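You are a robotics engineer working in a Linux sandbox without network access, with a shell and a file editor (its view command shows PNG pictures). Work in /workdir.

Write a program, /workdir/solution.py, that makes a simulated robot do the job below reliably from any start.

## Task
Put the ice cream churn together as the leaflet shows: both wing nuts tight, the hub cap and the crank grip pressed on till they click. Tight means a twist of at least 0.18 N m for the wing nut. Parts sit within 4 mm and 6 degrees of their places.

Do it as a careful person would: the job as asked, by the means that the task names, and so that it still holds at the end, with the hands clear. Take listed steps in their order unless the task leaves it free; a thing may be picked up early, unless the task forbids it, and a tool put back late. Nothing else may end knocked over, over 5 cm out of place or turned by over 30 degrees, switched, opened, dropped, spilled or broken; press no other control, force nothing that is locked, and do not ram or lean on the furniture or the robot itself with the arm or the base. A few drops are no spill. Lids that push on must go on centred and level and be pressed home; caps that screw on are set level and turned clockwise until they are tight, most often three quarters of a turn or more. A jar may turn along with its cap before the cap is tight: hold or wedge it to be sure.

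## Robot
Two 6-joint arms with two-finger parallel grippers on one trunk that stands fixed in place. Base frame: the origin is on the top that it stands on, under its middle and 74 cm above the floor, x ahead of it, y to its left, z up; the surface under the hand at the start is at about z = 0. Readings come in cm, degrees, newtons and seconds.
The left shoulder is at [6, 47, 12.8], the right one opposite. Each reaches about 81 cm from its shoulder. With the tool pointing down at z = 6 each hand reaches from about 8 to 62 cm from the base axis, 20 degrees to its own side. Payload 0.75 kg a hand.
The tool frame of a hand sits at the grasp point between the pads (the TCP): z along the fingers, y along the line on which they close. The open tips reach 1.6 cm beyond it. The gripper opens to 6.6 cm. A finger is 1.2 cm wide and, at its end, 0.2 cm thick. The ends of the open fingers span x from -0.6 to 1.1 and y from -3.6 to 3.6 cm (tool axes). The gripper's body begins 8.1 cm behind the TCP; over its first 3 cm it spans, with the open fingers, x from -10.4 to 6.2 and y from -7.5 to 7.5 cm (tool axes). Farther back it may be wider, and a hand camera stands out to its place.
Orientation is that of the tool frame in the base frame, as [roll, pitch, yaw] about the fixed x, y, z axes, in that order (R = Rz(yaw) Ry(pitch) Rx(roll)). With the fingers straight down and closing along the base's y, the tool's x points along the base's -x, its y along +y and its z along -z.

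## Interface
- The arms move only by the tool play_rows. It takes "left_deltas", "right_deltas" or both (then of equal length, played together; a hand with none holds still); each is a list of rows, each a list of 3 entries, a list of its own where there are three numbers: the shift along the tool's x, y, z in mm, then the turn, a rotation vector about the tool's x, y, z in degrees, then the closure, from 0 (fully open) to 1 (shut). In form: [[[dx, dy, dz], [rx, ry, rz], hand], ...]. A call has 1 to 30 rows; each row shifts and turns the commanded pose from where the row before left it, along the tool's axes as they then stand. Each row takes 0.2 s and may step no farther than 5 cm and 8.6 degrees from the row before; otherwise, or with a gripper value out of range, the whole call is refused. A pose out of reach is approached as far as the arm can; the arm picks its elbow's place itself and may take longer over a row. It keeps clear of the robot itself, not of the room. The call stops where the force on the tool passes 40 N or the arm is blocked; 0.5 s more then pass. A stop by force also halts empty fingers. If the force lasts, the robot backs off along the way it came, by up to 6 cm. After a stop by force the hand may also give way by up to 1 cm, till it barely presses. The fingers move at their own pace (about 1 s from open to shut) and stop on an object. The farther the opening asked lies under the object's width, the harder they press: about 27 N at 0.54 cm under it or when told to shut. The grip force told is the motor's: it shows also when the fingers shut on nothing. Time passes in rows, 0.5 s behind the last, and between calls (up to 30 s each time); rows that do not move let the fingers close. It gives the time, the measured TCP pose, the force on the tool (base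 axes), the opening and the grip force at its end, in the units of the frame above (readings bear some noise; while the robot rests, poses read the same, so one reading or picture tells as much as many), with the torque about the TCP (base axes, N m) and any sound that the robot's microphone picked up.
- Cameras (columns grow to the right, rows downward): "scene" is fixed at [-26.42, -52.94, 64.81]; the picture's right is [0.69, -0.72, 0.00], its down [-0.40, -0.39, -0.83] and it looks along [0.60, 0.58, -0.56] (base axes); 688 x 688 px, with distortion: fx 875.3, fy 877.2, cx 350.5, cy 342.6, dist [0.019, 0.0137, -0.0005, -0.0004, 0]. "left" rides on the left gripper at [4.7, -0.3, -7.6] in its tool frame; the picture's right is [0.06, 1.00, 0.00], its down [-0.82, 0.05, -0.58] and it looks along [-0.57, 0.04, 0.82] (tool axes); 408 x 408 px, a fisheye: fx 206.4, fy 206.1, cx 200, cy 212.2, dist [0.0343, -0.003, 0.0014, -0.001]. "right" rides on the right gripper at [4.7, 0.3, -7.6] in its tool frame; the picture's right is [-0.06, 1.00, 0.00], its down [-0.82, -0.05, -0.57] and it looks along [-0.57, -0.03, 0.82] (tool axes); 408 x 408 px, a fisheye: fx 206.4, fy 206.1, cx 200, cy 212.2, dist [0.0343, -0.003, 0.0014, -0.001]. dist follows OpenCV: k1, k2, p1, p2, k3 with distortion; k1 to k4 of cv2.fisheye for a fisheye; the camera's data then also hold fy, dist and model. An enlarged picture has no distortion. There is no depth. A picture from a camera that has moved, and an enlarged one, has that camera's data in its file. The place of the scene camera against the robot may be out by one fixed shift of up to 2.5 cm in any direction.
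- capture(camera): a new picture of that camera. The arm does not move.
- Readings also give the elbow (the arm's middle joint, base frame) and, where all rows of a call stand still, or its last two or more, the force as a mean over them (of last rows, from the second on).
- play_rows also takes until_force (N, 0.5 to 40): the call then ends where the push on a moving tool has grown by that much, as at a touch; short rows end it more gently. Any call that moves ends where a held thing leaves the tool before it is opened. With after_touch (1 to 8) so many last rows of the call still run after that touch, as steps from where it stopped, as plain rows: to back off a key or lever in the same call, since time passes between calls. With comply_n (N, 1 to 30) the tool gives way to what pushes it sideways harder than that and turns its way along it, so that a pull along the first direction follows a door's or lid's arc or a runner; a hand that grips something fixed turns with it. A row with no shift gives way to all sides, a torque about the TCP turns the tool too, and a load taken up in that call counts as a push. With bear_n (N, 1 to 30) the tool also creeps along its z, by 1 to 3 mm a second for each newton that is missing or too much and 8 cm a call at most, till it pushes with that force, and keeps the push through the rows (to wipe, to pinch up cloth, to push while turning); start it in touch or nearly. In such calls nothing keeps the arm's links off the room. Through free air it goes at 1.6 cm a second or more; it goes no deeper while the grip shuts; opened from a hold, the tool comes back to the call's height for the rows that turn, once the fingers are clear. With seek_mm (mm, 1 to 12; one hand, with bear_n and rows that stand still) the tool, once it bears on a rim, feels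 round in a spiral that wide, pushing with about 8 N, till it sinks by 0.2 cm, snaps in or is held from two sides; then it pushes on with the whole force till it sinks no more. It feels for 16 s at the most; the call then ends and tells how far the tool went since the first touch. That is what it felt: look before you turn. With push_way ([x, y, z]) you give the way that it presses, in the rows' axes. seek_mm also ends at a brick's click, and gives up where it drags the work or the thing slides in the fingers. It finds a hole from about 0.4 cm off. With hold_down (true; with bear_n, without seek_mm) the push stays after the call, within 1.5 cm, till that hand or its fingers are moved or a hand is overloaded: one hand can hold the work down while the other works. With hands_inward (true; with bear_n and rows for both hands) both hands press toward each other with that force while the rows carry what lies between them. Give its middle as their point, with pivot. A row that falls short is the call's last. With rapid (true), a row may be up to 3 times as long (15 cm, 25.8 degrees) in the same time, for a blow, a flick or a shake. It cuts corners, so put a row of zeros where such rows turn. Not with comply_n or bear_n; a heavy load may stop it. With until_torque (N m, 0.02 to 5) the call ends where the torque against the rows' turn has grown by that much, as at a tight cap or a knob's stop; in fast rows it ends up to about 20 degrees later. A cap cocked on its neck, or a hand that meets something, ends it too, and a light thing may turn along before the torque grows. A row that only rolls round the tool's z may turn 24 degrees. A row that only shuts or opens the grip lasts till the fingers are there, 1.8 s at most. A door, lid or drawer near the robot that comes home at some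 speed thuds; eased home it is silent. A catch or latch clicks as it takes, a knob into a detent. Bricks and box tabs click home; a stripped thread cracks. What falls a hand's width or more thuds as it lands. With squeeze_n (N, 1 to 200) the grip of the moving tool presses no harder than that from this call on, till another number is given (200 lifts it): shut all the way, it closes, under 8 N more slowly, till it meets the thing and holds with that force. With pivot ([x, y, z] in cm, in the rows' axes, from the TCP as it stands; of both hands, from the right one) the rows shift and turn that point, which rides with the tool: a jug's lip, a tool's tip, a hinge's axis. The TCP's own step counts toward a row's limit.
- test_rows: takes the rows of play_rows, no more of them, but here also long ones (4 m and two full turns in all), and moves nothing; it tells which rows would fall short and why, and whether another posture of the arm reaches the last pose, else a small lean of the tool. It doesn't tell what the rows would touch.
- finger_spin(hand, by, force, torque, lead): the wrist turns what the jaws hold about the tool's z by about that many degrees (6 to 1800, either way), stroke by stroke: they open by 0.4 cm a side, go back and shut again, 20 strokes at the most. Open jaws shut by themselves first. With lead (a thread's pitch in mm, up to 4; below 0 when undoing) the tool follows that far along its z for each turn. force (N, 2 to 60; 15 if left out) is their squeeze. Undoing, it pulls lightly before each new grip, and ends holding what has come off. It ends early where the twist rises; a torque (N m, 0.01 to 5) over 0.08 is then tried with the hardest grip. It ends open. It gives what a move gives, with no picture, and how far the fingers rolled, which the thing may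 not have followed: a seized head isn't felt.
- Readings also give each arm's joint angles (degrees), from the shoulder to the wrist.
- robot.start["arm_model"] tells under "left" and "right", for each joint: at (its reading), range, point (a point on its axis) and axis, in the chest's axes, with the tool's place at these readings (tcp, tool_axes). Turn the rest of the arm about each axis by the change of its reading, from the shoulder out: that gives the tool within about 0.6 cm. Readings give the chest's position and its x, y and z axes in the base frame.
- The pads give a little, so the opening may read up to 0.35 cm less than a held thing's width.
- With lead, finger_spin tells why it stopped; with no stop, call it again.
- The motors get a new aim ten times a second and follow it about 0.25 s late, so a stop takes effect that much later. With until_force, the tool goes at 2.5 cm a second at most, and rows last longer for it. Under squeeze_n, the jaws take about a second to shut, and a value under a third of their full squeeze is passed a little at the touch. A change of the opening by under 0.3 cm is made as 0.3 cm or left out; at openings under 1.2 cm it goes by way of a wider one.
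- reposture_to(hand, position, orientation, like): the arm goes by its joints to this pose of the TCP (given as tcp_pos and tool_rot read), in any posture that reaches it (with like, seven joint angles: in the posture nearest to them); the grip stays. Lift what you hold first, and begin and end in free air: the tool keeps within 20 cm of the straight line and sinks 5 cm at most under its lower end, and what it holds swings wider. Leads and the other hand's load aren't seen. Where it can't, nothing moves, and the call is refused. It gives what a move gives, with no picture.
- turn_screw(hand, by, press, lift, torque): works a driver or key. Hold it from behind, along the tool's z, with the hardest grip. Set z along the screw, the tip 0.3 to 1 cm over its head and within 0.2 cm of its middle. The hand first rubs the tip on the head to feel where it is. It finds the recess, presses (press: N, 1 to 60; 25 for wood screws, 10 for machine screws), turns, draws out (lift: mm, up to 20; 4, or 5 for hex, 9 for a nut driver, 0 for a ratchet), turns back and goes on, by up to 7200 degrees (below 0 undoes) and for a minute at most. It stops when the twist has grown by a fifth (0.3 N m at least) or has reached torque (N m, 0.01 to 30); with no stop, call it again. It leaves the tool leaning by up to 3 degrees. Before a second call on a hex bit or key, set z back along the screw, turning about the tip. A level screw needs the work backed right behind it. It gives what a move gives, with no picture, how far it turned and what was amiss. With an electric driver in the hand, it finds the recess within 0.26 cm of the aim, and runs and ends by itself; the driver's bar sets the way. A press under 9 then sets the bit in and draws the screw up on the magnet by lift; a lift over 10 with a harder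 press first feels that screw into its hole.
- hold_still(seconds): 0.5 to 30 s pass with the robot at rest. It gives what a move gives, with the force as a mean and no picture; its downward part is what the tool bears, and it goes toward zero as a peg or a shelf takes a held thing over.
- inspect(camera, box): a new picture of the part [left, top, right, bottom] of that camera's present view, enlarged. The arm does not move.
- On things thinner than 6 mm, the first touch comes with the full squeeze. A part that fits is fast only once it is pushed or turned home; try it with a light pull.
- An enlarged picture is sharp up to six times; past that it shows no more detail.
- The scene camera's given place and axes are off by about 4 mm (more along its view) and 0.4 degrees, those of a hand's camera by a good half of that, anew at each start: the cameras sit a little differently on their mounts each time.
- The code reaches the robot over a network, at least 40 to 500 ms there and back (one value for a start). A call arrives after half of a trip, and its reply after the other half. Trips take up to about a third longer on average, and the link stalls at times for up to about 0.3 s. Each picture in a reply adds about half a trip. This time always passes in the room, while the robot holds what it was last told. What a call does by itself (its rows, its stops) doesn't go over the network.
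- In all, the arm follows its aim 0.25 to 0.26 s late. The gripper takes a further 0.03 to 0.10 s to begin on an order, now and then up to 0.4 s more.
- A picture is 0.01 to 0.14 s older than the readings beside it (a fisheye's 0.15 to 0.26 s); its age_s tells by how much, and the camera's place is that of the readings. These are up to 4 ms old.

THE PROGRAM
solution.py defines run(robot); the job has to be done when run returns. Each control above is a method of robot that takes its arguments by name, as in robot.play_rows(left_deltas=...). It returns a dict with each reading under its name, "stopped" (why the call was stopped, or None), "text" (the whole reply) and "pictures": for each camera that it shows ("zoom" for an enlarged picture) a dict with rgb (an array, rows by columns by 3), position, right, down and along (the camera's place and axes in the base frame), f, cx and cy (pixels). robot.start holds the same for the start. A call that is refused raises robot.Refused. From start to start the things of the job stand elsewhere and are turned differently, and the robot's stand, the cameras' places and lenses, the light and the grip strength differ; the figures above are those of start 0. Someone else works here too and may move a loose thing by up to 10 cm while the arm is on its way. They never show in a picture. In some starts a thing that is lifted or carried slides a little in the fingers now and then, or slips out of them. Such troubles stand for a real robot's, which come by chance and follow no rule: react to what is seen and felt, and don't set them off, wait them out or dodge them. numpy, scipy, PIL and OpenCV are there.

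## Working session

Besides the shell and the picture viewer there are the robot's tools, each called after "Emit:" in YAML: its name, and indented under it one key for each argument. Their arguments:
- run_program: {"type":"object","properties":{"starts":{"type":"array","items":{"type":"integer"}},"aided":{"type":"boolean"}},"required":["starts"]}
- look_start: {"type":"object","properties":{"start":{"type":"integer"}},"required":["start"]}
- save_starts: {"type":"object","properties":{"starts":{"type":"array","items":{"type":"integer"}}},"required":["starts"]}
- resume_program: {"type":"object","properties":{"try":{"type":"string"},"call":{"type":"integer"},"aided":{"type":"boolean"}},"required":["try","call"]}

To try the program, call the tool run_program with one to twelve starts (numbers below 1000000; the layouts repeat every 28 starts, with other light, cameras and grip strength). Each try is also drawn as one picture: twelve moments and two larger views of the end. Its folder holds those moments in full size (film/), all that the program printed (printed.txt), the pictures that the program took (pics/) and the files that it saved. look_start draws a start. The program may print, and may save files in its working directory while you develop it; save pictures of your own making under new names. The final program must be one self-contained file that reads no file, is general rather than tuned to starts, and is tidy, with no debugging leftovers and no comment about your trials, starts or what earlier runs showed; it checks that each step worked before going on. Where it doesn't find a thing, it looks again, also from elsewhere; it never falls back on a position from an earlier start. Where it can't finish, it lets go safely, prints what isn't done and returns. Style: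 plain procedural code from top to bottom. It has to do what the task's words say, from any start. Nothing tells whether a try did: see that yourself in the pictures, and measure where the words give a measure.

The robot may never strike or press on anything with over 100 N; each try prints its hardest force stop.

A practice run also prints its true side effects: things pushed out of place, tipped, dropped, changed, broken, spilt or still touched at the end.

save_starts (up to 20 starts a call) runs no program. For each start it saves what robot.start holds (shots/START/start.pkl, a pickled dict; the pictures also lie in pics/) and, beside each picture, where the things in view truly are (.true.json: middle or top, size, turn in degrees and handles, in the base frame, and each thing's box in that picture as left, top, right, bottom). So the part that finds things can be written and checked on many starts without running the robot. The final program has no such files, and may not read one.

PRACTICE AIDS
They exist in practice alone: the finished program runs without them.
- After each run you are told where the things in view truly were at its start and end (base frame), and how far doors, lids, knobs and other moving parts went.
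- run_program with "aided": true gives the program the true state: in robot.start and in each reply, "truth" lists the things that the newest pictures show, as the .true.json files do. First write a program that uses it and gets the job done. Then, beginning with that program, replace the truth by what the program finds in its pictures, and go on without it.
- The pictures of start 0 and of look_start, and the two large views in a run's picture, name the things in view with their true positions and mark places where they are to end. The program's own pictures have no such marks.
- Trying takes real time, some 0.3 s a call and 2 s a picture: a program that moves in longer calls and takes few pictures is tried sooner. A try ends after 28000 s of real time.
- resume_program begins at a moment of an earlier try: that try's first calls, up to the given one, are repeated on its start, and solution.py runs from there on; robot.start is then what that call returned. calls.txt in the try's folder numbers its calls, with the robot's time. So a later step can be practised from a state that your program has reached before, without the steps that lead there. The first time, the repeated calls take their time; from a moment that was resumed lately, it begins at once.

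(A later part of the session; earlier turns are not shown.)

```bash
cd /workdir; cat parts/e_planning.py parts/f_motion.py
```

```text
# ---------------------------------------------------------------- keeping clear of things

def box_gap(points, box):
    """How far points lie outside a rounded box."""
    x, hx, hy, r, z0, z1 = box
    dx, dy = np.abs(points[..., 0] - x) - hx + r, np.abs(points[..., 1]) - hy + r
    side = np.hypot(np.maximum(dx, 0), np.maximum(dy, 0)) + np.minimum(np.maximum(dx, dy), 0) - r
    end = np.maximum(z0 - points[..., 2], points[..., 2] - z1)
    return np.hypot(np.maximum(side, 0), np.maximum(end, 0)) + np.minimum(np.maximum(side, end), 0)


def skin(name):
    """Balls of no size all over a part's surface."""
    points = []
    for x, hx, hy, r, z0, z1 in BOXES[kind(name)]:
        ring = slab(hx, hy, r, x)
        ring = np.vstack([ring, ring[:1]])
        way = np.r_[0, np.cumsum(norm(np.diff(ring, axis=0)))]
        ring = np.stack([np.interp(np.arange(0, way[-1], 1.3), way, column) for column in ring.T], 1)
        points += [level(ring, z) for z in np.linspace(z0, z1, int((z1 - z0) / 2.5) + 2)]
    return level(np.vstack(points), 0)


def obstacles(skip=()):
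    """Every known obstacle but the table, as a pose and a box."""
    found = [(place_of(name), box) for name in THINGS if name in frames and name not in skip and name != 'leaflet'
             for box in BOXES[kind(name)]]
    found += [(np.eye(4), (0, 5.6, 5.6, 5.6, 0, 9)), (ry(-12.5), (0, 3.2, 3.2, 3.2, 0, 80))]
    found += [(shift(SHOULDER[hand] * (1, 1, 0)), box) for hand in HANDS
              for box in ((0, 10.5, 10.5, 10.5, 0, 1.8), (0, 6.5, 6.5, 6.5, 0, 9))]
    if 'leaflet' in frames:
        T = place_of('leaflet')
        found += [(T @ rx(LEAFLET_SLOPE) @ shift(0, 15, 0), (0, 21.3, 15.5, 0, -15, 0.2)), (T @ shift(0, 40, 0), (0, 200, 20, 0, 0, 150))]
    return found


def clearance(balls, boxes):
    """The least gap between a set of balls (or each of a stack of sets) and the boxes."""
    sets = balls.reshape(-1, *balls.shape[-2:])
    middles = sets[..., :3].mean(1)
    radii = (norm(sets[..., :3] - middles[:, None]) + sets[..., 3]).max(1)
    gap = np.full(len(sets), 12.0)
    for T, box in boxes:
        near = box_gap(apply(inv(T), middles), box) - radii < gap
        if near.any():
            gap[near] = np.minimum(gap[near], (box_gap(apply(inv(T), sets[near, :, :3]), box) - sets[near, :, 3]).min(1))
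    return gap.reshape(balls.shape[:-2])


def height_of(balls):
    return (balls[..., 2] - balls[..., 3]).min(-1)


def joints_for(hand, T):
    """The joint readings at which the tool truly has this pose in the room."""
    q = inverse(hand, inv(place_of(hand + ' stand')) @ T @ inv(frames[hand]['pose']))
    typical = q if q.ndim == 1 else np.array([0, 10, 80, 0, 70, 0])
    return q - joint_error_map(hand, typical) @ arms[hand]['errors'], q


def tool_at(hand, q):
    """Where the tool truly is at these joint readings."""
    errors = joint_error_map(hand, q.reshape(-1, 6).mean(0)) @ arms[hand]['errors']
    return place_of(hand + ' stand') @ forward(hand, q + errors) @ frames[hand]['pose']


def reach_room(hand, T):
    read, true = joints_for(hand, T)
    return np.minimum(joint_room(read), joint_room(true) + 3)


def other_hand(hand):
    return HANDS[1 - HANDS.index(hand)]


def held_by(hand):
    return next((name for name in PARTS if name in frames and frames[name]['parent'] == hand), None)


def route(hand, goal, margin=3.0):
    """Joint readings along a clear way to the goal, or None. Near its two ends it may pass things more closely."""
    start, load, other = arms[hand]['joints'], held_by(hand), other_hand(hand)
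    balls = hand_balls(arms[hand]['opening'])
    if load:
        balls = np.vstack([balls, carried(frames[load]['pose'], skin(load))])
    boxes = obstacles(skip=[load])
    others = np.vstack([arm_balls(other, arms[other]['joints']), carried(place_of(other), hand_balls(FULL_OPENING)[::5])])

    def gaps(q):
        tools = tool_at(hand, q)
        near, far = carried(tools, balls), arm_balls(hand, q)[:, 3:]
        body = np.concatenate([carried(tools, HAND_BALLS), far], 1)
        apart = (norm(body[:, :, None, :3] - others[:, :3]) - body[:, :, None, 3] - others[:, 3]).min((1, 2))
        return np.min([clearance(np.concatenate([near, far], 1), boxes), height_of(near) / 3, apart - 1], 0), tools[:, :3, 3]

    end_gaps, ends = gaps(np.array([start, goal]))
    rng = np.random.default_rng(0)
    lifts = sorted(((a, b) for a in np.linspace(0, 1, 6) for b in np.linspace(0, 1, 6)), key=lambda ab: sum(ab) + max(ab))
    for attempt in range(120):
        vias = [q + part * (np.array([q[0], -15, 65, 0, 105, q[5]]) - q) for q, part in zip((start, goal), lifts[attempt % 36])]
        vias = np.clip(vias + rng.normal(0, 10, (2, 6)) * (attempt >= 36), JOINT_LOW, JOINT_HIGH) if attempt else vias
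        corners = [start, *vias, goal]
        way = np.vstack([np.linspace(a, b, int(np.abs((b - a) * (1, 1, 0.8, 0.5, 0.4, 0.3)).max() / 2.5) + 2)[1:]
                         for a, b in zip(corners, corners[1:])])
        gap, places = gaps(way)
        needed = np.minimum(margin, (end_gaps - 0.25 + 0.2 * np.maximum(norm(places[:, None] - ends) - 1, 0)).min(1))
        if (gap >= needed).all():
            return corners
    return None


# ---------------------------------------------------------------- choosing grasps

# For each kind: the width gripped, the height of the pads on it, how far down the fingers it lies,
# the bearings of the grasps in its frame, and the turn after which it looks the same.
HOLDS = {'can': (5.89, 10.3, 0.4, (0,), 15), 'dasher': (1.0, 14.0, 0.7, range(0, 90, 15), 90),
         'lid': (2.4, 1.85, 1.1, (0,), 15), 'bridge': (3.37, 0.85, 1.1, (0,), 180), 'bush': (2.68, 1.55, 1.1, (0,), 15),
         'nut': (3.56, 1.4, 1.2, (90,), 180), 'crank': (2.37, 0.9, 1.1, (-30, -15, 0, 15, 30, 150, 165, 180, 195, 210), 360),
         'cap': (1.88, 1.0, 1.1, (0,), 15), 'grip': (2.6, 2.9, 0.9, (0,), 15)}
PAD_X = 0.35
TILTS = np.array([side + tilt for side in (0, 90, 180, -90) for tilt in (-38, -30, -20, -10, 0, 10, 20, 28, 36, 45)])
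BACK_OFF, LIFT, RELAY_COST = 5.0, 4.0, 3.0
# Squat parts right themselves when they are let go at a slant.
SQUAT, DROP_LEAN = ('nut', 'bush', 'cap'), 20


def grasps(name):
    """Tool poses in the part's frame."""
    _, height, depth, bearings, _ = HOLDS[kind(name)]
    bearings, tilts = [a.ravel() for a in np.meshgrid(bearings, TILTS)]
    tools = shift(0, 0, height) @ pointing(bearings, tilts) @ shift(-PAD_X, 0, -depth)
    return tools[clearance(carried(tools, HAND_BALLS), [(np.eye(4), box) for box in BOXES[kind(name)]]) > 0.5]


def equal_frames(name):
    return rz(np.arange(0, 360, HOLDS[kind(name)][4]))


def levelled(name):
    """A part's pose; if it lies on its side, rolled back about its axis until its x axis is level."""
    T = place_of(name)
    return T @ rz(wrap(heading(T[2]) + 90, 180)) if abs(T[2, 2]) < 0.5 else T


def opening_for(name, slack):
    return min(HOLDS[kind(name)][0] + slack, FULL_OPENING)


def awkwardness(hand, ways, opening, boxes):
    """The cost of each of a stack of short ways of the tool. It is infinite where the arm can't go them."""
    room, q = reach_room(hand, ways).min(1), joints_for(hand, ways)[0]
    body = np.concatenate([carried(ways, HAND_BALLS), arm_balls(hand, q)[..., 3:, :]], -2)
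    gap = np.min([clearance(carried(ways, finger_points(opening)[::3]), boxes), clearance(body, boxes), height_of(body)], (0, 2))
    steady = np.abs(np.diff(q, axis=1)).max((1, 2)) < 70
    cost = 3 * np.exp(-np.abs(room) / 7) + 4 * np.exp(-np.abs(gap) / 0.8) + np.abs(q[:, 0, 5]) / 300 + np.abs(q[:, 0, 3]) / 150
    return np.where((room > 0) & (gap > 0.2) & steady, cost, np.inf)


def pose_costs(hand, tools, rise, opening, boxes):
    """The cost of each tool pose for gripping, with the ways back along the fingers and straight up."""
    costs = np.full(tools.shape[:-2], np.inf)
    fit = (np.abs(tools[..., 2, 1]) < 0.13) & (lean(tools) > 122)
    fit[fit] = reach_room(hand, tools[fit]) > 0
    if fit.any():
        tools = tools[fit]
        ways = np.stack([tools, tools @ shift(0, 0, -BACK_OFF / 2), tools @ shift(0, 0, -BACK_OFF),
                         *[shift(0, 0, z) @ tools for z in (rise / 2, rise)]], 1)
        costs[fit] = awkwardness(hand, ways, opening, boxes) + ((deg(np.arcsin(-tools[:, 2, 0])) - 15) / 50) ** 2
    return costs


def settled(name, T):
    """The pose in which a part comes to rest when it is let go on the table."""
    up = T[2, :3]
    tilt = min(RESTING_TILTS[kind(name)], key=lambda tilt: abs(tilt - lean(T)))
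    return on_table(name, T @ turn(unit(np.cross((0, 0, 1), up)) * (lean(T) - tilt)))


def free_spots(name, count=9):
    """Places on the table, well apart, with room round them to set a part down."""
    spots = np.array([(x, y, 0.0) for x in np.arange(6, 50, 2) for y in np.arange(-36, 50, 2)])
    room = clearance(level(spots + (0, 0, 1), 0)[:, None], obstacles([name]))
    room = room - np.abs(MESHES[kind(name)]['points'][:, :2]).max()
    merit = np.minimum(room, 9) - np.abs(spots[:, 1]) / 12
    merit[room < 3] = -np.inf
    chosen = []
    while len(chosen) < count and np.isfinite(merit.max()):
        chosen.append(spots[merit.argmax()])
        merit[norm(spots - chosen[-1]) < 8] = -np.inf
    return chosen


def plan_move(name, seats, rise):
    """The first leg of the best way to a seat, by way of the table where the part has to be turned up or handed over.
    Gives the hand, the part's frame, the grasp, and the poses on the table to choose from (None for the seat)."""
    tools, same, boxes = grasps(name), equal_frames(name), obstacles([name])

    def costs_at(T):
        return np.array([pose_costs(hand, (T @ same)[:, None] @ tools, LIFT, opening_for(name, 2.2), boxes) for hand in HANDS])

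    here = costs_at(levelled(name))
    onward = np.array([pose_costs(hand, seats[:, None] @ tools, rise, opening_for(name, 1.0), boxes).min(0) for hand in HANDS])
    via, stops, puts, takes = np.full(onward.shape, -1), [], [], []
    upright, *others = RESTS[kind(name)]
    leaning = [on_table(name, rx(DROP_LEAN) @ upright)] if kind(name) in SQUAT and lean(place_of(name)) > 45 else []
    for relays, rests in enumerate(([upright], leaning + others[:1]), 1):
        if (here.min(1) + onward).min() < 3 + relays * (RELAY_COST + 1.5):
            break
        for rest in rests:
            yaws = np.arange(0, HOLDS[kind(name)][4] if lean(rest) < 1 else 360, 45)
            stops += [shift(spot) @ rz(yaw) @ rest for spot in free_spots(name) for yaw in yaws]
        for T in stops[len(puts):]:
            puts.append(costs_at(T).min(1))
            takes.append(costs_at(settled(name, T)).min(1) + 0.5 if 1 < lean(T) < 45 else puts[-1] + lean(T) / 45)
        for _ in range(2 if stops else 0):
            total = np.array(puts) + (np.array(takes) + onward).min((1, 2))[:, None, None] + RELAY_COST
            via = np.where(total.min(0) < onward, total.argmin(0), via)
            onward = np.minimum(total.min(0), onward)
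    total = here.min(1) + onward
    h, g = np.unravel_index(total.argmin(), total.shape)
    if not np.isfinite(total[h, g]):
        raise Setback('no grasp leads the %s to its place' % name)
    return HANDS[h], same[here[h, :, g].argmin()], tools[g], None if via[h, g] < 0 else stops[via[h, g]] @ same, total[h, g]


# ---------------------------------------------------------------- moving the arms

# A joint comes to rest below its command by its sag, and short of it by its friction.
SAG = np.array([0, 1.3, 0.55, 0.2, 0.3, 0])
FRICTION, FRICTION_UNDER_LOAD = np.array([0.12, 0.22, 0.36, 0.1, 0.16, 0.12]), np.array([0, 0.65, 0, 0, 0, 0])
STIFFNESS = rad(np.array([43, 265, 227, 10.4, 37.1, 10.4])) * 100


class Setback(Exception):
    """A step went wrong and has to be tried again."""


def note(reply):
    for hand in HANDS:
        arms[hand]['joints'] = inverse(hand, read_pose(reply, hand))
        arms[hand]['opening'] = reply[hand + '_gripper_width']
    return reply


def command_for(hand, q, step, force=(0, 0, 0)):
    """The pose to ask for so that the joints, having come by this step, rest at q and push with this force."""
    load = weight_share(hand, q)
    twists = deg(joint_twists(hand, q))
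    torque = (twists[:3].T + np.cross(twists[3:].T, forward(hand, q)[:3, 3])) @ np.asarray(force)
    way = np.clip(step / (0.06, 0.06, 0.08, 0.15, 0.15, 0.2), -1, 1)
    up, down = arms[hand]['lag']
    friction = FRICTION + FRICTION_UNDER_LOAD * np.abs(load) + (up - down) / 2
    return forward(hand, q - SAG * load + (up + down) / 2 + friction * way + torque / STIFFNESS)


def play(robot, hand, rows, **options):
    """Plays rows. A stop that was not asked for is a setback."""
    reply = note(robot.play_rows(**{hand + '_deltas': rows}, **options))
    arms[hand]['clicked'] |= any(sound in reply['text'] for sound in ('click', 'snap'))
    if reply['stopped']:
        arms[hand]['command'] = read_pose(reply, hand)
        if 'until_torque' not in options:
            raise Setback(reply['stopped'])
    return reply


def send(robot, hand, commands):
    """Plays rows through the commanded poses. Gives the last reply."""
    arm, rows = arms[hand], []
    for T in commands:
        D = inv(arm['command']) @ T
        count = int(max(norm(D[:3, 3]) / 4.5, norm(turn_of(D)) / 8)) + 1
        for step in between(arm['command'], T, np.arange(1, count + 1) / count):
            D, arm['command'] = inv(arm['command']) @ step, step
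            rows.append([(D[:3, 3] * 10).tolist(), turn_of(D).tolist(), arm['closure']])
    for first in range(0, len(rows), 30):
        reply = play(robot, hand, rows[first:first + 30])
    return reply


def follow(robot, hand, way, force=(0, 0, 0)):
    """Takes the joints through a list of readings, and lets them come to rest."""
    steps = np.diff([arms[hand]['joints'], *way], axis=0)
    commands = [command_for(hand, q, step, force) for q, step in zip(way, steps)]
    return send(robot, hand, commands + commands[-1:] * 2)


def go_straight(robot, hand, T, stride=1.5, force=(0, 0, 0)):
    """Moves the tool in a straight line to a pose in the room, by about a stride in each row."""
    start = place_of(hand)
    count = int(max(norm((T - start)[:3, 3]), norm(turn_of(inv(start) @ T)) / 3) / stride) + 1
    way = [joints_for(hand, step)[0] for step in between(start, T, np.arange(1, count + 1) / count)]
    if min(joint_room(q) for q in way) < -4:
        raise Setback('the %s arm does not reach there' % hand)
    return follow(robot, hand, way, force)


def miss(hand, T, points=((PAD_X, 0, 1),)):
    """By how much the worst of some points that ride on the tool misses where it would be with the tool at T."""
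    return max(apply(place_of(hand), points) - apply(T, points), key=lambda gap: norm(gap[:2]))


def learn_lag(hand, goal, step):
    """Learns from where a move through free air ended how far each joint lags its command."""
    arm = arms[hand]
    if np.abs(goal - arm['joints']).max() > 1.2:
        arm['command'] = command_for(hand, arm['joints'], step)
    else:
        shares = np.where([step > 0, step < 0], 0.6, 0.15) * (np.abs(step) > 0.04)
        arm['lag'] = np.clip(arm['lag'] + shares * (goal - arm['joints']), -0.8, 0.8)


def step_to(robot, hand, T, stride=1.5):
    goal = joints_for(hand, T)[0]
    step = goal - arms[hand]['joints']
    go_straight(robot, hand, T, stride)
    learn_lag(hand, goal, step)


def settle(robot, hand, T, within=0.1, points=((PAD_X, 0, 1),), tries=6):
    """Brings the tool to T in free air, correcting for the joints' friction until it is there."""
    for _ in range(tries):
        if norm(miss(hand, T, points) * (1, 1, 0.6)) < within and norm(turn_of(inv(place_of(hand)) @ T)) < 1:
            return
        step_to(robot, hand, T)


def travel(robot, hand, goal, margin=3.0):
    """Takes the arm round the obstacles to these joint readings."""
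    corners = route(hand, goal, margin) or route(hand, goal, margin / 2)
    if corners is None:
        raise Setback('no clear way for the %s arm' % hand)
    way = []
    for a, b in zip(corners, corners[1:]):
        fine = forward(hand, np.linspace(a, b, 9))
        turning = sum(norm(turn_of(inv(A) @ B)) for A, B in zip(fine, fine[1:]))
        count = int(max(norm(np.diff(fine[:, :3, 3], axis=0)).sum() / 3.3, turning / 6.5)) + 1
        way += list(np.linspace(a, b, count + 1)[1:])
    arms[hand]['lag'] = arms[hand]['lag'] / 2
    follow(robot, hand, way)
    learn_lag(hand, goal, way[-1] - way[-2])


def roll_by(robot, hand, angle, pace, pivot_x, **options):
    """Rolls the tool about a line along its z axis."""
    count = int(abs(angle) / pace) + 1
    arms[hand]['command'] = arms[hand]['command'] @ shift(pivot_x, 0, 0) @ rz(angle) @ shift(-pivot_x, 0, 0)
    rows = [[[0, 0, 0], [0, 0, float(angle / count)], arms[hand]['closure']]] * count
    return play(robot, hand, rows, pivot=[pivot_x, 0, 0], **options)


def set_opening(robot, hand, opening):
    arms[hand]['closure'] = float(np.clip(1 - opening / FULL_OPENING, 0, 1))
    return send(robot, hand, [arms[hand]['command']])


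def park(robot, hand):
    """Swings the arm out to its side, clear of the work and of the scene camera's view."""
    goal = np.array([83 if hand == 'left' else -83, -12, 105, 0, 85, 0])
    if np.abs(arms[hand]['joints'] - goal).max() > 10:
        travel(robot, hand, goal, margin=4.0)


def begin_motion(robot):
    for hand in HANDS:
        arms[hand].update(lag=np.zeros((2, 6)), closure=0.0, clicked=False)
        arms[hand]['command'] = command_for(hand, arms[hand]['joints'], np.zeros(6))


# ---------------------------------------------------------------- looking

def shoot(robot, camera, middle=None, radius=None):
    """A picture from a hand or from the scene camera: the whole view, or the part round a point of the room."""
    frame = 'scene' if camera == 'scene' else camera + ' camera'
    lens = frames['scene']['lens'] if camera == 'scene' else arms[camera]['lens']
    if middle is None:
        picture = robot.capture(camera=camera)['pictures'][camera]
    else:
        X, size = apply(inv(place_of(frame)), middle), len(lens['rgb'])
        if not in_view(lens, X):
            return None
        half = np.clip(lens['f'] * radius / norm(X), size / 12, size / 2)
        u = np.clip(pixels(lens, X), half, size - half)
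        picture = robot.inspect(camera=camera, box=[int(round(v)) for v in (*(u - half), *(u + half))])['pictures']['zoom']
    if camera == 'scene':
        return dict(picture, camera=frame)
    return dict(picture, camera=frame, joints=inverse(camera, given_pose(picture) @ inv(arms[camera]['given_mount'])))


def grip_point(name):
    """The point between the pads, with the tool's axes, in the frame of a held part."""
    return inv(frames[name]['pose']) @ shift(PAD_X, 0, 1)


def study(picture, names):
    """Measures the named things in a picture, those whose place is best known first. Where one does not match,
    it may have slid in the fingers, or the hand may be farther off than expected."""
    if picture is None:
        return {}
    camera, scores = picture['camera'], {}
    for hand in HANDS:
        take_joints(hand, picture['joints'] if camera == hand + ' camera' and 'joints' in picture else arms[hand]['joints'])
    names = [name for name in names if name in frames]
    for name in sorted(names, key=lambda name: doubt(name, camera) / shape_of(name)['radius']):
        scores[name] = measure(picture, name)
        if scores[name] is None or scores[name] >= MATCH or camera == 'scene':
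            continue
        if frames[name]['parent'] in HANDS:
            scores[name] = measure(picture, name, MATCH + 0.05, (name, (0.4, 0.1, 0.4), (3, 10, 6), grip_point(name)))
        elif name == 'tub':
            scores[name] = measure(picture, name, MATCH + 0.08, (frames[camera]['parent'], 0.6, 1.5, shift(0, 0, -8)))
    return scores


def look(robot, hand, names, middle, radius, scene=True):
    """Measures things with a hand's camera and the scene camera. Gives the best match of each."""
    if held_by(hand):
        loosen(held_by(hand), (0.08, 0.015, 0.08), (0.5, 1.5, 1), grip_point(held_by(hand)))
    pictures = [shoot(robot, hand), shoot(robot, hand, middle, radius), shoot(robot, 'scene', middle, radius + 2) if scene else None]
    scores = [study(picture, names) for picture in pictures]
    return {name: max(score.get(name) or 0 for score in scores) for name in names}
```

```bash
cd /workdir; cat parts/h_skills.py; cat dev/hooks.py dev/common.py dev/x7.py dev/lib.py build.py
```

```text
# ---------------------------------------------------------------- taking and setting down

def middle_of(name):
    return apply(place_of(name), MESHES[kind(name)]['middle'])


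def landmarks(name):
    """Things near a part that help to place the cameras."""
    return [other for other in ('tub', 'block', 'bridge', 'crank')
            if other in frames and other != name and frames[other]['parent'] not in HANDS]


def take(robot, name, hand, same, grasp, lift):
    """Grips a part, lifts it and measures how it sits in the fingers."""
    def tool(back):
        T = levelled(name) @ grasp
        lowest = height_of(carried(T, finger_points(width)))
        deeper = (lowest - 0.08) / -T[2, 2] if lowest < 0.08 or (kind(name) == 'nut' and lean(place_of(name)) > 45) else 0
        return T @ shift(0, 0, deeper - back)

    relabel(name, same)
    width, height = HOLDS[kind(name)][:2]
    park(robot, other_hand(hand))
    set_opening(robot, hand, opening_for(name, 2.2))
    travel(robot, hand, joints_for(hand, tool(BACK_OFF + 1))[0])
    for back in (BACK_OFF, 2.5):
        settle(robot, hand, tool(back), 0.4)
        seen = look(robot, hand, [name, *landmarks(name)], apply(place_of(name), (0, 0, height)), 3.5, back > 3)
        if seen[name] < 0.5:
            raise Setback('the %s is not where it was' % name)
    settle(robot, hand, tool(0.6), 0.12)
    settle(robot, hand, tool(0), 0.12, tries=2)
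    set_opening(robot, hand, 0)
    if not width - 0.6 < arms[hand]['opening'] < width + 0.3:
        raise Setback('the fingers missed the %s' % name)
    attach(name, hand)
    anchor = apply(frames[name]['pose'], (0, 0, height))
    assume(name, hand, shift(0, -anchor[1], 0) @ frames[name]['pose'], (0.2, 0.04, 0.2), (2, 4, 3), inv(frames[name]['pose']) @ shift(anchor))
    if kind(name) == 'nut':
        loosen(name, 0, (0, 0, 10))
    go_straight(robot, hand, shift(0, 0, lift) @ place_of(hand), 1.0)
    look(robot, hand, [name], apply(place_of(name), (0, 0, height)), 3.5)


def choose_pose(hand, name, poses, rise):
    """Which of these poses suits the part best as it is now held?"""
    tools = poses @ inv(frames[name]['pose'])
    costs = pose_costs(hand, tools, rise, opening_for(name, 1.0), obstacles([name]))
    costs = costs + np.abs(joints_for(hand, tools)[0] - arms[hand]['joints'])[:, 5] / 400
    if not np.isfinite(costs.min()):
        raise Setback('the %s cannot be set down as it is held' % name)
    return costs.argmin()


def let_go(robot, hand, name, parent):
    go_straight(robot, hand, place_of(hand))
    attach(name, parent)
    loosen(name, 0.15, 2)
    set_opening(robot, hand, opening_for(name, 1.2))
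    go_straight(robot, hand, place_of(hand) @ shift(0, 0, -BACK_OFF), 1.0)


def sink(robot, hand, tool, height):
    """Lowers the hand along tool(height) in short steps until something stops it. Gives the height reached."""
    while height > -0.5:
        height = max(height - 0.6, -0.05) if height > 0.1 else height - 0.25
        r = go_straight(robot, hand, tool(height), 0.3)
        lag = miss(hand, tool(height))[2]
        say('   sink %.2f' % height, miss(hand, tool(height)), r[hand + '_mean force'])
        if lag > (0.3 if height > 0 else 0.15):
            break
    return height + lag


def set_down(robot, hand, name, poses):
    """Sets a held part on the table in one of these poses."""
    def tool(height):
        return shift(0, 0, height) @ goal @ inv(frames[name]['pose'])

    goal = poses[choose_pose(hand, name, poses, LIFT)]
    travel(robot, hand, joints_for(hand, tool(LIFT))[0])
    settle(robot, hand, tool(1.5), 0.3)
    look(robot, hand, [name, *landmarks(name)], middle_of(name), 3.5)
    settle(robot, hand, tool(0.6), 0.2)
    sink(robot, hand, tool, 0.6)
    let_go(robot, hand, name, None)
    assume_resting(name, settled(name, place_of(name)), 0.4, 10)
    look(robot, hand, [name, *landmarks(name)], middle_of(name), 3.5)


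# ---------------------------------------------------------------- putting parts on the tub

# For each kind: what it is first centred on and what at last, the height of its seat in the tub's frame,
# the height above that at which it enters, how true it must be there, and how high it may stay when let go.
SEATS = {'can': ('tub', 'tub', 1.8, 8.0, 0.3, 0.3), 'dasher': ('can', 'can', 2.18, 11.2, 0.12, 0.3),
         'lid': ('dasher', 'can', 12.74, 7.4, 0.12, 0.3), 'bridge': ('tub', 'tub', 15.62, 4.5, 0.2, 0.3),
         'bush': ('dasher', 'bridge', 15.8, 4.35, 0.12, 0.6), 'nut': ('tub', 'tub', 17.35, 0.2, 0.06, 0.17),
         'crank': ('dasher', 'dasher', 17.8, 2.35, 0.08, 0.45), 'cap': ('dasher', 'dasher', 19.3, 0.85, 0.08, 0.45),
         'grip': ('crank', 'crank', 18.5, 2.05, 0.08, 1.5)}


def fitted():
    return [name for name in PARTS if name in frames and frames[name]['parent'] == 'tub']


def seats_for(name, centre):
    """The poses in the tub's frame that a part may take, centred on another part."""
    sort, height = kind(name), SEATS[kind(name)][2]
    if sort == 'nut':
        taken = [frames[other]['pose'][0, 3] for other in fitted() if kind(other) == 'nut' and other != name]
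        return np.vstack([shift(x, 0, height) @ equal_frames('bush') for x in (STUD_X, -STUD_X) if all(x * t < 0 for t in taken)])
    T = inv(place_of('tub')) @ place_of(centre)
    if sort == 'grip':
        return T @ shift(CRANK_THROW, 0, 0.7) @ equal_frames(name)
    x, y, _ = apply(T, (0, 0, {'can': 11.5, 'dasher': 17.5}.get(centre, 0)))
    return shift(x, y, height) @ (rz(np.array([0, 180])) if sort == 'crank' else equal_frames(name))


def off_seat(name):
    """A part's pose as seen from the nearest of its seats."""
    offs = inv(seats_for(name, SEATS[kind(name)][1])) @ inv(place_of('tub')) @ place_of(name)
    return min(offs, key=lambda T: norm(T[:3, 3]) + norm(turn_of(T)) / 100)


def look_at_churn(robot, hand, name, height=0.0):
    """Measures the tub and the parts that show on it, allowing for a push that they may have had."""
    loosen('tub', (0.2, 0.2, 0), (0, 0, 1.5))
    for other in fitted():
        loose = other in ('dasher', 'crank', 'bridge')
        loosen(other, (0.03, 0.03, 0.02), (0.1, 0.1, 2) if loose else 0.1)
    shown = [other for other in fitted() if other not in ('can', 'lid') or 'bridge' not in fitted()]
    return look(robot, hand, sorted({'tub', name, *shown}), apply(place_of(name), (0, 0, height)), 3.5)


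def line_up(robot, hand, tool, height, within, points):
    """Comes down to just above a height in small steps, anew until the points on the tool arrive true."""
    for last in (False, False, True):
        for above in (0.9, 0.6, 0.35):
            step_to(robot, hand, tool(height + above), 0.5)
        say('   lined', miss(hand, tool(height + 0.35), points))
        if last or norm(miss(hand, tool(height + 0.35), points)[:2]) < within:
            return
        step_to(robot, hand, tool(height + 1.3), 0.5)


def feel_round(robot, hand, tool, height, radius, swing):
    """Rubs a part that has caught on an edge round in a spiral, out and back, with a light push."""
    t = np.linspace(0, 1, 28)
    r = radius * np.minimum((t / 0.75) ** 0.7, (1 - t) / 0.25)
    way = [tool(height - 0.05, shift(x, y, 0) @ rz(a)) for x, y, a in zip(r * np.cos(22 * t), r * np.sin(22 * t), swing * np.sin(9.4 * t))]
    follow(robot, hand, [joints_for(hand, T)[0] for T in way], (0, 0, -4))
    say('   felt round', height, '->', height + miss(hand, tool(height))[2])
    return height + miss(hand, tool(height))[2]


def push_down(robot, hand, forces):
    """Pushes straight down, harder and harder, until it clicks. Gives whether it did."""
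    T, arms[hand]['clicked'] = place_of(hand), False
    for force in forces:
        r = go_straight(robot, hand, shift(0, 0, min(miss(hand, T)[2], 0) - 0.05) @ T, force=(0, 0, -force))
        say('   press', force, miss(hand, T), r[hand + '_mean force'])
        if arms[hand]['clicked']:
            break
    return arms[hand]['clicked']


def put_on(robot, hand, name):
    """Carries a held part to the tub, lowers it to its seat and lets go."""
    def tool(height, nudge=np.eye(4)):
        entry, seat = seats_for(name, guide)[k], seats_for(name, base)[k]
        T = between(seat, entry, [np.clip((height - 1.1) / 0.6, 0, 1)])[0] @ shift(0, 0, height) @ nudge
        return place_of('tub') @ T @ inv(frames[name]['pose'])

    guide, base, _, height, within, highest = SEATS[kind(name)]
    k = choose_pose(hand, name, place_of('tub') @ seats_for(name, base), height + 2)
    travel(robot, hand, joints_for(hand, tool(height + 2))[0])
    for _ in range(5):
        for _ in range(2):
            settle(robot, hand, tool(height + 1.2), 0.2, tries=3)
            look_at_churn(robot, hand, name)
            if norm(miss(hand, tool(height + 1.2))) < 0.3:
                break
        holes = [(STUD_X, 0, 0), (-STUD_X, 0, 0)] if name == 'bridge' else [(0, 0, 0)]
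        line_up(robot, hand, tool, height, within, apply(frames[name]['pose'], holes))
        height, within = sink(robot, hand, tool, height + 0.35), 0.08
        while height > highest and kind(name) != 'nut':
            caught, height = height, feel_round(robot, hand, tool, height, 0.22, {'crank': 8, 'bridge': 1}.get(name, 0))
            if height > caught - 0.2:
                break
            height = sink(robot, hand, tool, height)
        say('  stopped at', height); against_truth([name], 'tub')
        if height < highest:
            break
    else:
        raise Setback('the %s does not go in' % name)
    if name == 'bush':
        push_down(robot, hand, (8, 13, 18, 22))
    let_go(robot, hand, name, 'tub')
    if name == 'crank':
        loosen(name, 0, (0, 4, 0))
    look_at_churn(robot, hand, name, 1.0)


# ---------------------------------------------------------------- working with the fingertips

TIP_X = 0.4


def tip_at(point, stance, roll, back=0.0):
    """The tool's pose with its fingertips at a point; a stance is the bearing and the tilt of the tool."""
    return shift(point) @ pointing(*stance) @ rz(roll) @ shift(-TIP_X, 0, -1.6 - back)


def choose_stance(name, point, sweeps, opening):
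    """The hand, the stance and the first roll of the sweep that leave the most room."""
    options = [(hand, (heading(point - SHOULDER[hand]) + off, tilt), rolls) for hand in HANDS
               for tilt in (0, 6, 12, 18, 24) for off in range(-90, 91, 45) for rolls in sweeps]
    boxes, costs = obstacles([name]), []
    for hand, stance, rolls in options:
        ways = np.stack([tip_at(point, stance, rolls, back) for back in (0, 3)], 1)
        costs.append(awkwardness(hand, ways, opening, boxes).max() + (stance[1] / 12) ** 2 + norm(point - SHOULDER[hand]) / 40)
    if not np.isfinite(min(costs)):
        raise Setback('no hand gets at the %s' % name)
    hand, stance, rolls = options[np.argmin(costs)]
    return hand, stance, rolls[0]


def press_home(robot, name):
    """Presses a part from above with the shut fingers until it clicks."""
    def tool(height):
        return tip_at(apply(place_of(name), (0, 0, top)) + (0, 0, height), stance, roll)

    top = MESHES[name]['points'][:, 2].max()
    hand, stance, roll = choose_stance(name, apply(place_of(name), (0, 0, top)), np.array([[-90], [90]]), 0)
    say('stance', hand, stance, roll)
    park(robot, other_hand(hand))
    travel(robot, hand, joints_for(hand, tool(3))[0])
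    settle(robot, hand, tool(1.5), 0.2, tries=3)
    look_at_churn(robot, hand, name, top)
    set_opening(robot, hand, 0.2)
    settle(robot, hand, tool(0.6), 0.1)
    say('touch at', sink(robot, hand, tool, 0.6))
    clicked = push_down(robot, hand, (7, 11, 15, 19, 23, 26, 29, 32))
    go_straight(robot, hand, shift(0, 0, 2.5) @ place_of(hand), 0.4)
    set_opening(robot, hand, 4.8)
    loosen(name, (0.1, 0.1, 0.5), 3)
    loosen('crank', 0.1, (1, 3, 5))
    look_at_churn(robot, hand, name, top)
    say('pressed', clicked, off_seat(name)[:3, 3], frames[name]['pose'][:3, 3]); against_truth([name, 'crank', 'bush', 'dasher'], 'tub')
    if not clicked:
        raise Setback('the %s has not clicked' % name)


# The half-open fingers straddle a nut's hub and drive its wings like a fork.
FORK_OPENING, FORK_PLAY, STROKE, NUT_SEAT, PITCH, TIGHT = 2.0, 42, 220, 16.8, 0.1, 0.32


def screw_down(robot, name):
    """Turns a nut that sits on its stud until it is tight."""
    def fork(roll, back=0.0):
        return tip_at(apply(place_of(name), (0, 0, 0.9)), stance, roll, back)

    def roll_of(frame):
        return heading((inv(fork(0)) @ place_of(frame))[:3, 0])

    def across():
        return first - 15 + (roll_of(name) - first + 15) % 180

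    sweeps = np.array([[-140], [-110], [-80]]) + np.linspace(0, STROKE + 10, 9)
    hand, stance, first = choose_stance(name, apply(place_of(name), (0, 0, 0.9)), sweeps, 4.6)
    say('stance', hand, stance, first)
    park(robot, other_hand(hand))
    set_opening(robot, hand, 4.8)
    travel(robot, hand, joints_for(hand, fork(across(), 3))[0])
    settle(robot, hand, fork(across(), 1), 0.2, tries=3)
    for stroke in range(20):
        if stroke % 3 == 1 or stroke == 0 or frames[name]['pose'][2, 3] < NUT_SEAT + 0.12:
            if look_at_churn(robot, hand, name, 1.0)[name] < MATCH:
                raise Setback('the %s is not on its stud' % name)
            say('  nut z', frames[name]['pose'][2, 3]); against_truth([name], 'tub')
        begin, torque = across(), 0.0
        settle(robot, hand, fork(begin), 0.15, tries=2)
        set_opening(robot, hand, FORK_OPENING)
        if frames[name]['pose'][2, 3] > NUT_SEAT + 0.1:
            roll_by(robot, hand, first + STROKE - begin, 22 if stroke else 8, TIP_X, until_torque=0.15)
        while torque < TIGHT and roll_of(hand) < first + STROKE + (15 if torque > 0.1 else -5):
            step = max(np.clip((TIGHT - torque) / 0.016, 3, 18), begin + FORK_PLAY - 10 - roll_of(hand))
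            reply = go_straight(robot, hand, fork(roll_of(hand) + step), 2.5)
            torque = -np.dot(reply[hand + '_torque'], place_of(hand)[:3, 2])
            say('    more', roll_of(hand), torque)
        turned = max(roll_of(hand) - begin - FORK_PLAY, 0)
        relabel(name, shift(0, 0, -turned * PITCH / 360) @ rz(-turned))
        loosen(name, (0.01, 0.01, 0.02), (0.2, 0.2, 8))
        set_opening(robot, hand, 4.8)
        step_to(robot, hand, fork(roll_of(hand) - 5, 4 if torque >= TIGHT else 1))
        if torque >= TIGHT:
            return
        roll_by(robot, hand, across() - roll_of(hand), 22, TIP_X)
    raise Setback('the %s does not get tight' % name)


# ================================================================ DEV HOOKS
import sys, os, json, pickle, time, traceback, glob
np.set_printoptions(precision=2, suppress=True, linewidth=200)
DEV = dict(calls=0, truth={}, n=0, t0=time.time(), sheet=[], time=0)
FULL = {'churn tub': 'tub', 'freezer can': 'can', 'dasher': 'dasher', 'can lid': 'lid', 'churn bridge': 'bridge', 'brass bush': 'bush', 'churn crank': 'crank', 'wing nut': 'nut', 'hub cap': 'cap', 'crank grip': 'grip', 'dasher block': 'block', 'ice cream churn leaflet': 'leaflet'}
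CENTRE = {'tub': (0, 0, 8.8), 'can': (0, 0, 5.8), 'dasher': (0, 0, 9), 'lid': (0, 0, 1.15), 'bridge': (0, 0, .57), 'bush': (0, 0, 1.05), 'crank': (2.35, 0, 1.4), 'nut': (0, 0, 1.0), 'cap': (0, 0, .85), 'grip': (0, 0, 2.05), 'block': (0, 0, 1.2), 'leaflet': (0, 9.65, 13.3)}
def truth_poses(t):
    k = FULL[t['name']]
    Rs = [rz(t['yaw'])] if t['tilt'] < 20 else [rz(t['yaw'] + a) @ rx(t['tilt']) for a in (0, 90, 180, 270)]
    if k == 'crank': Rs.append(rz(t['yaw'] + 180))
    return [shift(t['centre']) @ R @ shift(-np.array(CENTRE[k])) for R in Rs]
def draw(pic, names, size=None):
    im = np.clip(255 * (pic['rgb'] / 255.) ** 0.7, 0, 255).astype(np.uint8)
    C = inv(place_of(pic['camera']))
    for k, name in enumerate(names):
        if name not in frames: continue
        T = C @ place_of(name)
        P = outline(pic, shape_of(name), T, *blockers_in(pic['camera'], name), most=600)[0]
        for x, y in np.round(pixels(pic, apply(T, P))).astype(int):
            im[y, x] = [(0, 255, 0), (0, 255, 255), (255, 255, 0), (255, 0, 255)][k % 4]
    return im
def save(name, im): cv2.imwrite(name, im[..., ::-1], [cv2.IMWRITE_JPEG_QUALITY, 93])
def say(*a): print('[%d]' % DEV['calls'], *a)
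class Spy:
    def __init__(s, r): s._r = r; s.start = r.start; s.Refused = r.Refused
    def __getattr__(s, n):
        f = getattr(s._r, n)
        def g(**k):
            DEV['calls'] += 1
            r = f(**k)
            DEV['time'] = r.get('time_s', DEV['time'])
            if r.get('truth'): DEV['truth'] = r['truth']
            odd = [l for l in r['text'].split('\n') if not l.startswith(('left_', 'right_', 'time_s', 'chest', 'left joints', 'right joints')) and l.strip()] if n not in ('capture', 'inspect') else []
            if odd or r.get('stopped'): say(n, 'stopped:', r.get('stopped'), odd, {k: v for k, v in r.items() if 'sound' in k})
            DEV['last'] = r
            return r
        return g
_study = study
def study(picture, names):
    if picture is None: return {}
    before = {n: place_of(n) for n in names if n in frames}
    out = _study(picture, names)
    if CFG.get('sheets', True):
        DEV['n'] += 1; os.makedirs('looks', exist_ok=True)
        save('looks/%03d.jpg' % DEV['n'], draw(picture, [n for n in names if out.get(n) is not None]))
    say('  pic', DEV['n'], picture['camera'], 'f%d' % picture['f'], ' '.join('%s %.2f' % (n, s) for n, s in out.items() if s is not None))
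    return out
def against_truth(names, ref=None):
    def err(n):
        c = apply(place_of(n), CENTRE[kind(n)])
        ts = [t for t in DEV['truth'] if FULL.get(t['name']) == kind(n)]
        if not ts: return None
        t = min(ts, key=lambda t: norm(c - t['centre']))
        return c - t['centre'], t
    e0 = err(ref) if ref else None
    for n in names:
        e = err(n) if n in frames else None
        if e: say('   truth', n, e[1]['centre'], 'yaw', e[1]['yaw'], 'tilt', e[1]['tilt'], '| belief-truth', e[0] - (e0[0] if e0 else 0), 'yaw %.0f tilt %.1f' % (heading(place_of(n)[:3, 0]), lean(place_of(n))))
def checkpoint(label):
    pickle.dump(dict(root=root, frames=frames, arms=arms, calls=DEV['calls'], n=DEV['n']), open('ck_%s.pkl' % label.replace(' ', '_'), 'wb'))
    say('== checkpoint', label, 'sim %.0f s, real %.0f s' % (DEV['time'], time.time() - DEV['t0']))
def restore(path):
    d = pickle.load(open(path, 'rb')); root[:] = d['root']; frames.clear(); frames.update(d['frames']); arms.update(d['arms']); DEV['calls'] = d['calls']; [arms[h].setdefault('clicked', False) for h in HANDS]
CFG = json.load(open('/workdir/dev/cfg.json'))
def aided_find(robot):
    for h in HANDS:
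        study(dict(robot.start['pictures'][h], camera=h + ' camera'), [h + ' fingers'])
    for h in HANDS:
        C = shift(SHOULDER[h] * (1, 1, 0)) @ rz(83 if h == 'left' else -83)
    th = list(robot.start['truth'])
    for t in json.load(open('/workdir/dev/layouts.json'))[str(int(os.getcwd().split('start')[-1].split('_')[0]) % 28)]:
        if not any(t['name'] == u['name'] and norm(np.array(t['centre']) - u['centre']) < 3 for u in th): th.append(t)
    nuts = ['first nut', 'second nut']; cand = {}
    for t in th:
        if t['name'] in FULL:
            k = FULL[t['name']]; n = nuts.pop(0) if k == 'nut' else k
            cand[n] = truth_poses(t); rest(n, cand[n][0], 0.3, 1)
    pics = [dict(robot.start['pictures']['scene'], camera='scene')] + [dict(robot.start['pictures'][h], camera=h + ' camera') for h in HANDS]
    for p in pics: study(p, ['tub', 'block'])
    for h in HANDS: park(robot, h)
    study(shoot(robot, 'scene'), ['tub', 'block', 'bridge'])
    for n, Ts in cand.items():
        if len(Ts) > 1:
            pic = shoot(robot, 'scene', middle_of(n), 5); sc = []
            for T in Ts:
                frames[n]['pose'] = T; sc.append((measure(pic, n, 2) or 0) if pic else 0)
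                if pic:
                    V = inv(place_of('scene')) @ T; P, D = outline(pic, shape_of(n), V); A = spread(V, 0.15, 2)
                    sc[-1] = fine_fit(pic, shape_of(n), V, A, (), *rough_fit(pic, V, A, P, D))[2] or 0
            say(n, 'hyp', np.array(sc)); rest(n, Ts[int(np.argmax(sc))], 0.15, 2)
rest=assume_resting
def run(robot):
    sys.stdout = open('log.txt', 'w', buffering=1)
    robot = Spy(robot)
    try:
        if CFG.get('resume'):
            restore(CFG['resume'])
        else:
            begin_belief(robot.start); begin_motion(robot)
        main(robot)
    except Exception:
        traceback.print_exc(file=sys.stdout)
    checkpoint('end')
def xfit(robot,name):
    while name not in fitted():
        t=time.time()
        hand,same,g,stop,c=plan_move(name,place_of('tub')@seats_for(name,SEATS[kind(name)][1]),SEATS[kind(name)][3]+2)
        say('plan',name,hand,deg(np.arctan2(-g[2,0],-g[2,2])),c,None if stop is None else stop[0][:3,3],time.time()-t)
        take(robot,name,hand,same,g,LIFT); against_truth([name])
        say('in hand vs plan',(frames[name]['pose']@g)[:3,3],turn_of(frames[name]['pose']@g),'open',arms[hand]['opening'])
        checkpoint(name+' taken')
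        if stop is None: put_on(robot,hand,name)
        else: set_down(robot,hand,name,stop)
    say('rel',frames[name]['pose'][:3,3],lean(frames[name]['pose'])); against_truth([name],'tub')
    checkpoint(name+' on')
    if kind(name)=='nut': screw_down(robot,name); checkpoint(name+' tight')
    if name in ('cap','grip'): press_home(robot,name); checkpoint(name+' pressed')
def main(robot):
    if not CFG.get('resume'): aided_find(robot)
    if CFG.get('fix'):
        hand='right'; set_opening(robot,hand,4.8); step_to(robot,hand,place_of(hand)@shift(0,0,-4)); loosen('first nut',0.03,(0,0,10)); look_at_churn(robot,hand,'first nut')
    for name in PARTS:
        if name not in fitted(): xfit(robot,name)
    for h in HANDS: park(robot,h)
import glob
exec(''.join(open(f).read() for f in sorted(glob.glob('/workdir/parts/*.py')))+open('/workdir/dev/hooks.py').read())
sys.path.insert(0,'/workdir'); import mont
def load_start(s):
    st=pickle.load(open(f'/workdir/shots/{s}/start.pkl','rb')); th=[]
    for c in ('scene','left','right'):
        for t in json.load(open(f'/workdir/shots/{s}/pics/000_{c}.true.json'))['things']:
            if not any(t['centre']==u['centre'] for u in th): th.append(t)
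    return st,th
import sys,glob,json
src=''.join(open(f).read() for f in sorted(glob.glob('/workdir/parts/*.py')))
mode=sys.argv[1] if len(sys.argv)>1 else 'final'
if mode!='final':
    cfg={}
    for a in sys.argv[2:]:
        k,v=a.split('=',1)
        try: cfg[k]=json.loads(v)
        except Exception: cfg[k]=v
    json.dump(cfg,open('/workdir/dev/cfg.json','w'))
    src+=open('/workdir/dev/hooks.py').read()+open('/workdir/dev/common.py').read()+open(f'/workdir/dev/{mode}.py').read()
open('/workdir/solution.py','w').write(src)
compile(src,'solution.py','exec'); print('built',mode,src.count('\n'),'lines')
```

```bash
cd /workdir; cat mont.py dev/m.py; ls shots | wc -l; ls shots/0 shots/0/pics; ls runs | tail -20; ls runs/027_start1 runs/027_start1/pics | head -30; cat shots/0/pics/000_scene.true.json | head -c 1200; python -c "
import cv2,numpy as np
ims=[cv2.resize(cv2.imread(f'shots/{s}/pics/000_scene.png'),(516,516)) for s in (0,3,5,8,11,14,17,20,24)]
cv2.imwrite('pics/a.png',np.vstack([np.hstack(ims[i:i+3]) for i in (0,3,6)]))"
```

```text
import sys
from PIL import Image
def mont(files,out,cols=2,size=None):
    ims=[Image.open(f).convert('RGB') if isinstance(f,str) else Image.fromarray(f) for f in files]
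    if size: ims=[i.resize((size,int(size*i.height/i.width)),Image.LANCZOS) for i in ims]
    w=max(i.width for i in ims);h=max(i.height for i in ims)
    rows=(len(ims)+cols-1)//cols
    M=Image.new('RGB',(w*cols,h*rows))
    for k,i in enumerate(ims): M.paste(i,((k%cols)*w,(k//cols)*h))
    M.save(out)
if __name__=='__main__':
    mont(sys.argv[4:],sys.argv[1],int(sys.argv[2]),int(sys.argv[3]) or None)
import sys,glob; sys.path.insert(0,'/workdir'); import mont
run=sorted(glob.glob('/workdir/runs/'+sys.argv[1]+'*'))[-1] if sys.argv[1]!='-' else sorted(glob.glob('/workdir/runs/*'))[-1]
fs=[f'{run}/looks/{int(a):03d}.jpg' for a in sys.argv[4:]]
mont.mont(fs,'/workdir/pics/a.png',int(sys.argv[2]),int(sys.argv[3]))
28
shots/0:
pics
start.pkl

shots/0/pics:
000_left.json
000_left.png
000_left.true.json
000_right.json
000_right.png
000_right.true.json
000_scene.json
000_scene.png
000_scene.true.json
012_start0
013_start3
013_start9
014_start0
015_start0
016_start0
017_start0
018_start0
019_start0
020_start0
021_start0
022_start0
023_start0
024_start0
025_start0
026_start0
027_start1
027_start16
027_start4
027_start9
runs/027_start1:
calls.txt
ck_bridge_on.pkl
ck_bridge_taken.pkl
ck_can_on.pkl
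ck_can_taken.pkl
ck_dasher_on.pkl
ck_dasher_taken.pkl
ck_end.pkl
ck_lid_on.pkl
ck_lid_taken.pkl
film
film.png
log.txt
looks
pics
printed.txt
solution.py

runs/027_start1/pics:
000_left.json
000_left.png
000_right.json
000_right.png
000_scene.json
000_scene.png
006_scene.json
006_scene.png
007_zoom.json
007_zoom.png
{"time_s": 0.0, "things": [{"name": "churn tub", "centre": [18.2, 3.6, 8.8], "size": [18.2, 13.2, 17.6], "yaw": -101.0, "tilt": 0, "foot_top_z": [0.0, 17.6], "box": [205, 296, 332, 515]}, {"name": "freezer can", "centre": [18.9, 22.7, 5.8], "size": [5.9, 5.9, 11.6], "yaw": 106.0, "tilt": 0, "foot_top_z": [0.0, 11.6], "box": [135, 297, 196, 404]}, {"name": "dasher", "centre": [21.3, 32.6, 9.0], "size": [5.1, 5.1, 18.0], "yaw": 75.0, "tilt": 0, "foot_top_z": [0.0, 18.0], "box": [112, 226, 153, 356]}, {"name": "can lid", "centre": [32.7, 47.0, 1.2], "size": [6.0, 6.0, 2.3], "yaw": 127.0, "tilt": 0, "foot_top_z": [0.0, 2.3], "box": [133, 263, 170, 290]}, {"name": "churn bridge", "centre": [30.9, -17.5, 0.6], "size": [19.2, 3.4, 1.2], "yaw": -90.0, "tilt": 0, "foot_top_z": [0.0, 1.2], "box": [419, 446, 584, 556]}, {"name": "brass bush", "centre": [42.4, -5.4, 1.1], "size": [2.7, 2.6, 2.1], "yaw": 62.0, "tilt": 0, "foot_top_z": [0.0, 2.1], "box": [461, 383, 484, 407]}, {"name": "churn crank", "centre": [34.3, 7.0, 1.4], "size": [7.1, 2.4, 2.8], "yaw": -81.0, "tilt": 0, "foot_top_z": [0.0, 2.8], "box": [325, 368, 376, 401]}, {"name": "wing nut", "centre": [10.4, -13.3, 0.8], "size": [3.6,
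```

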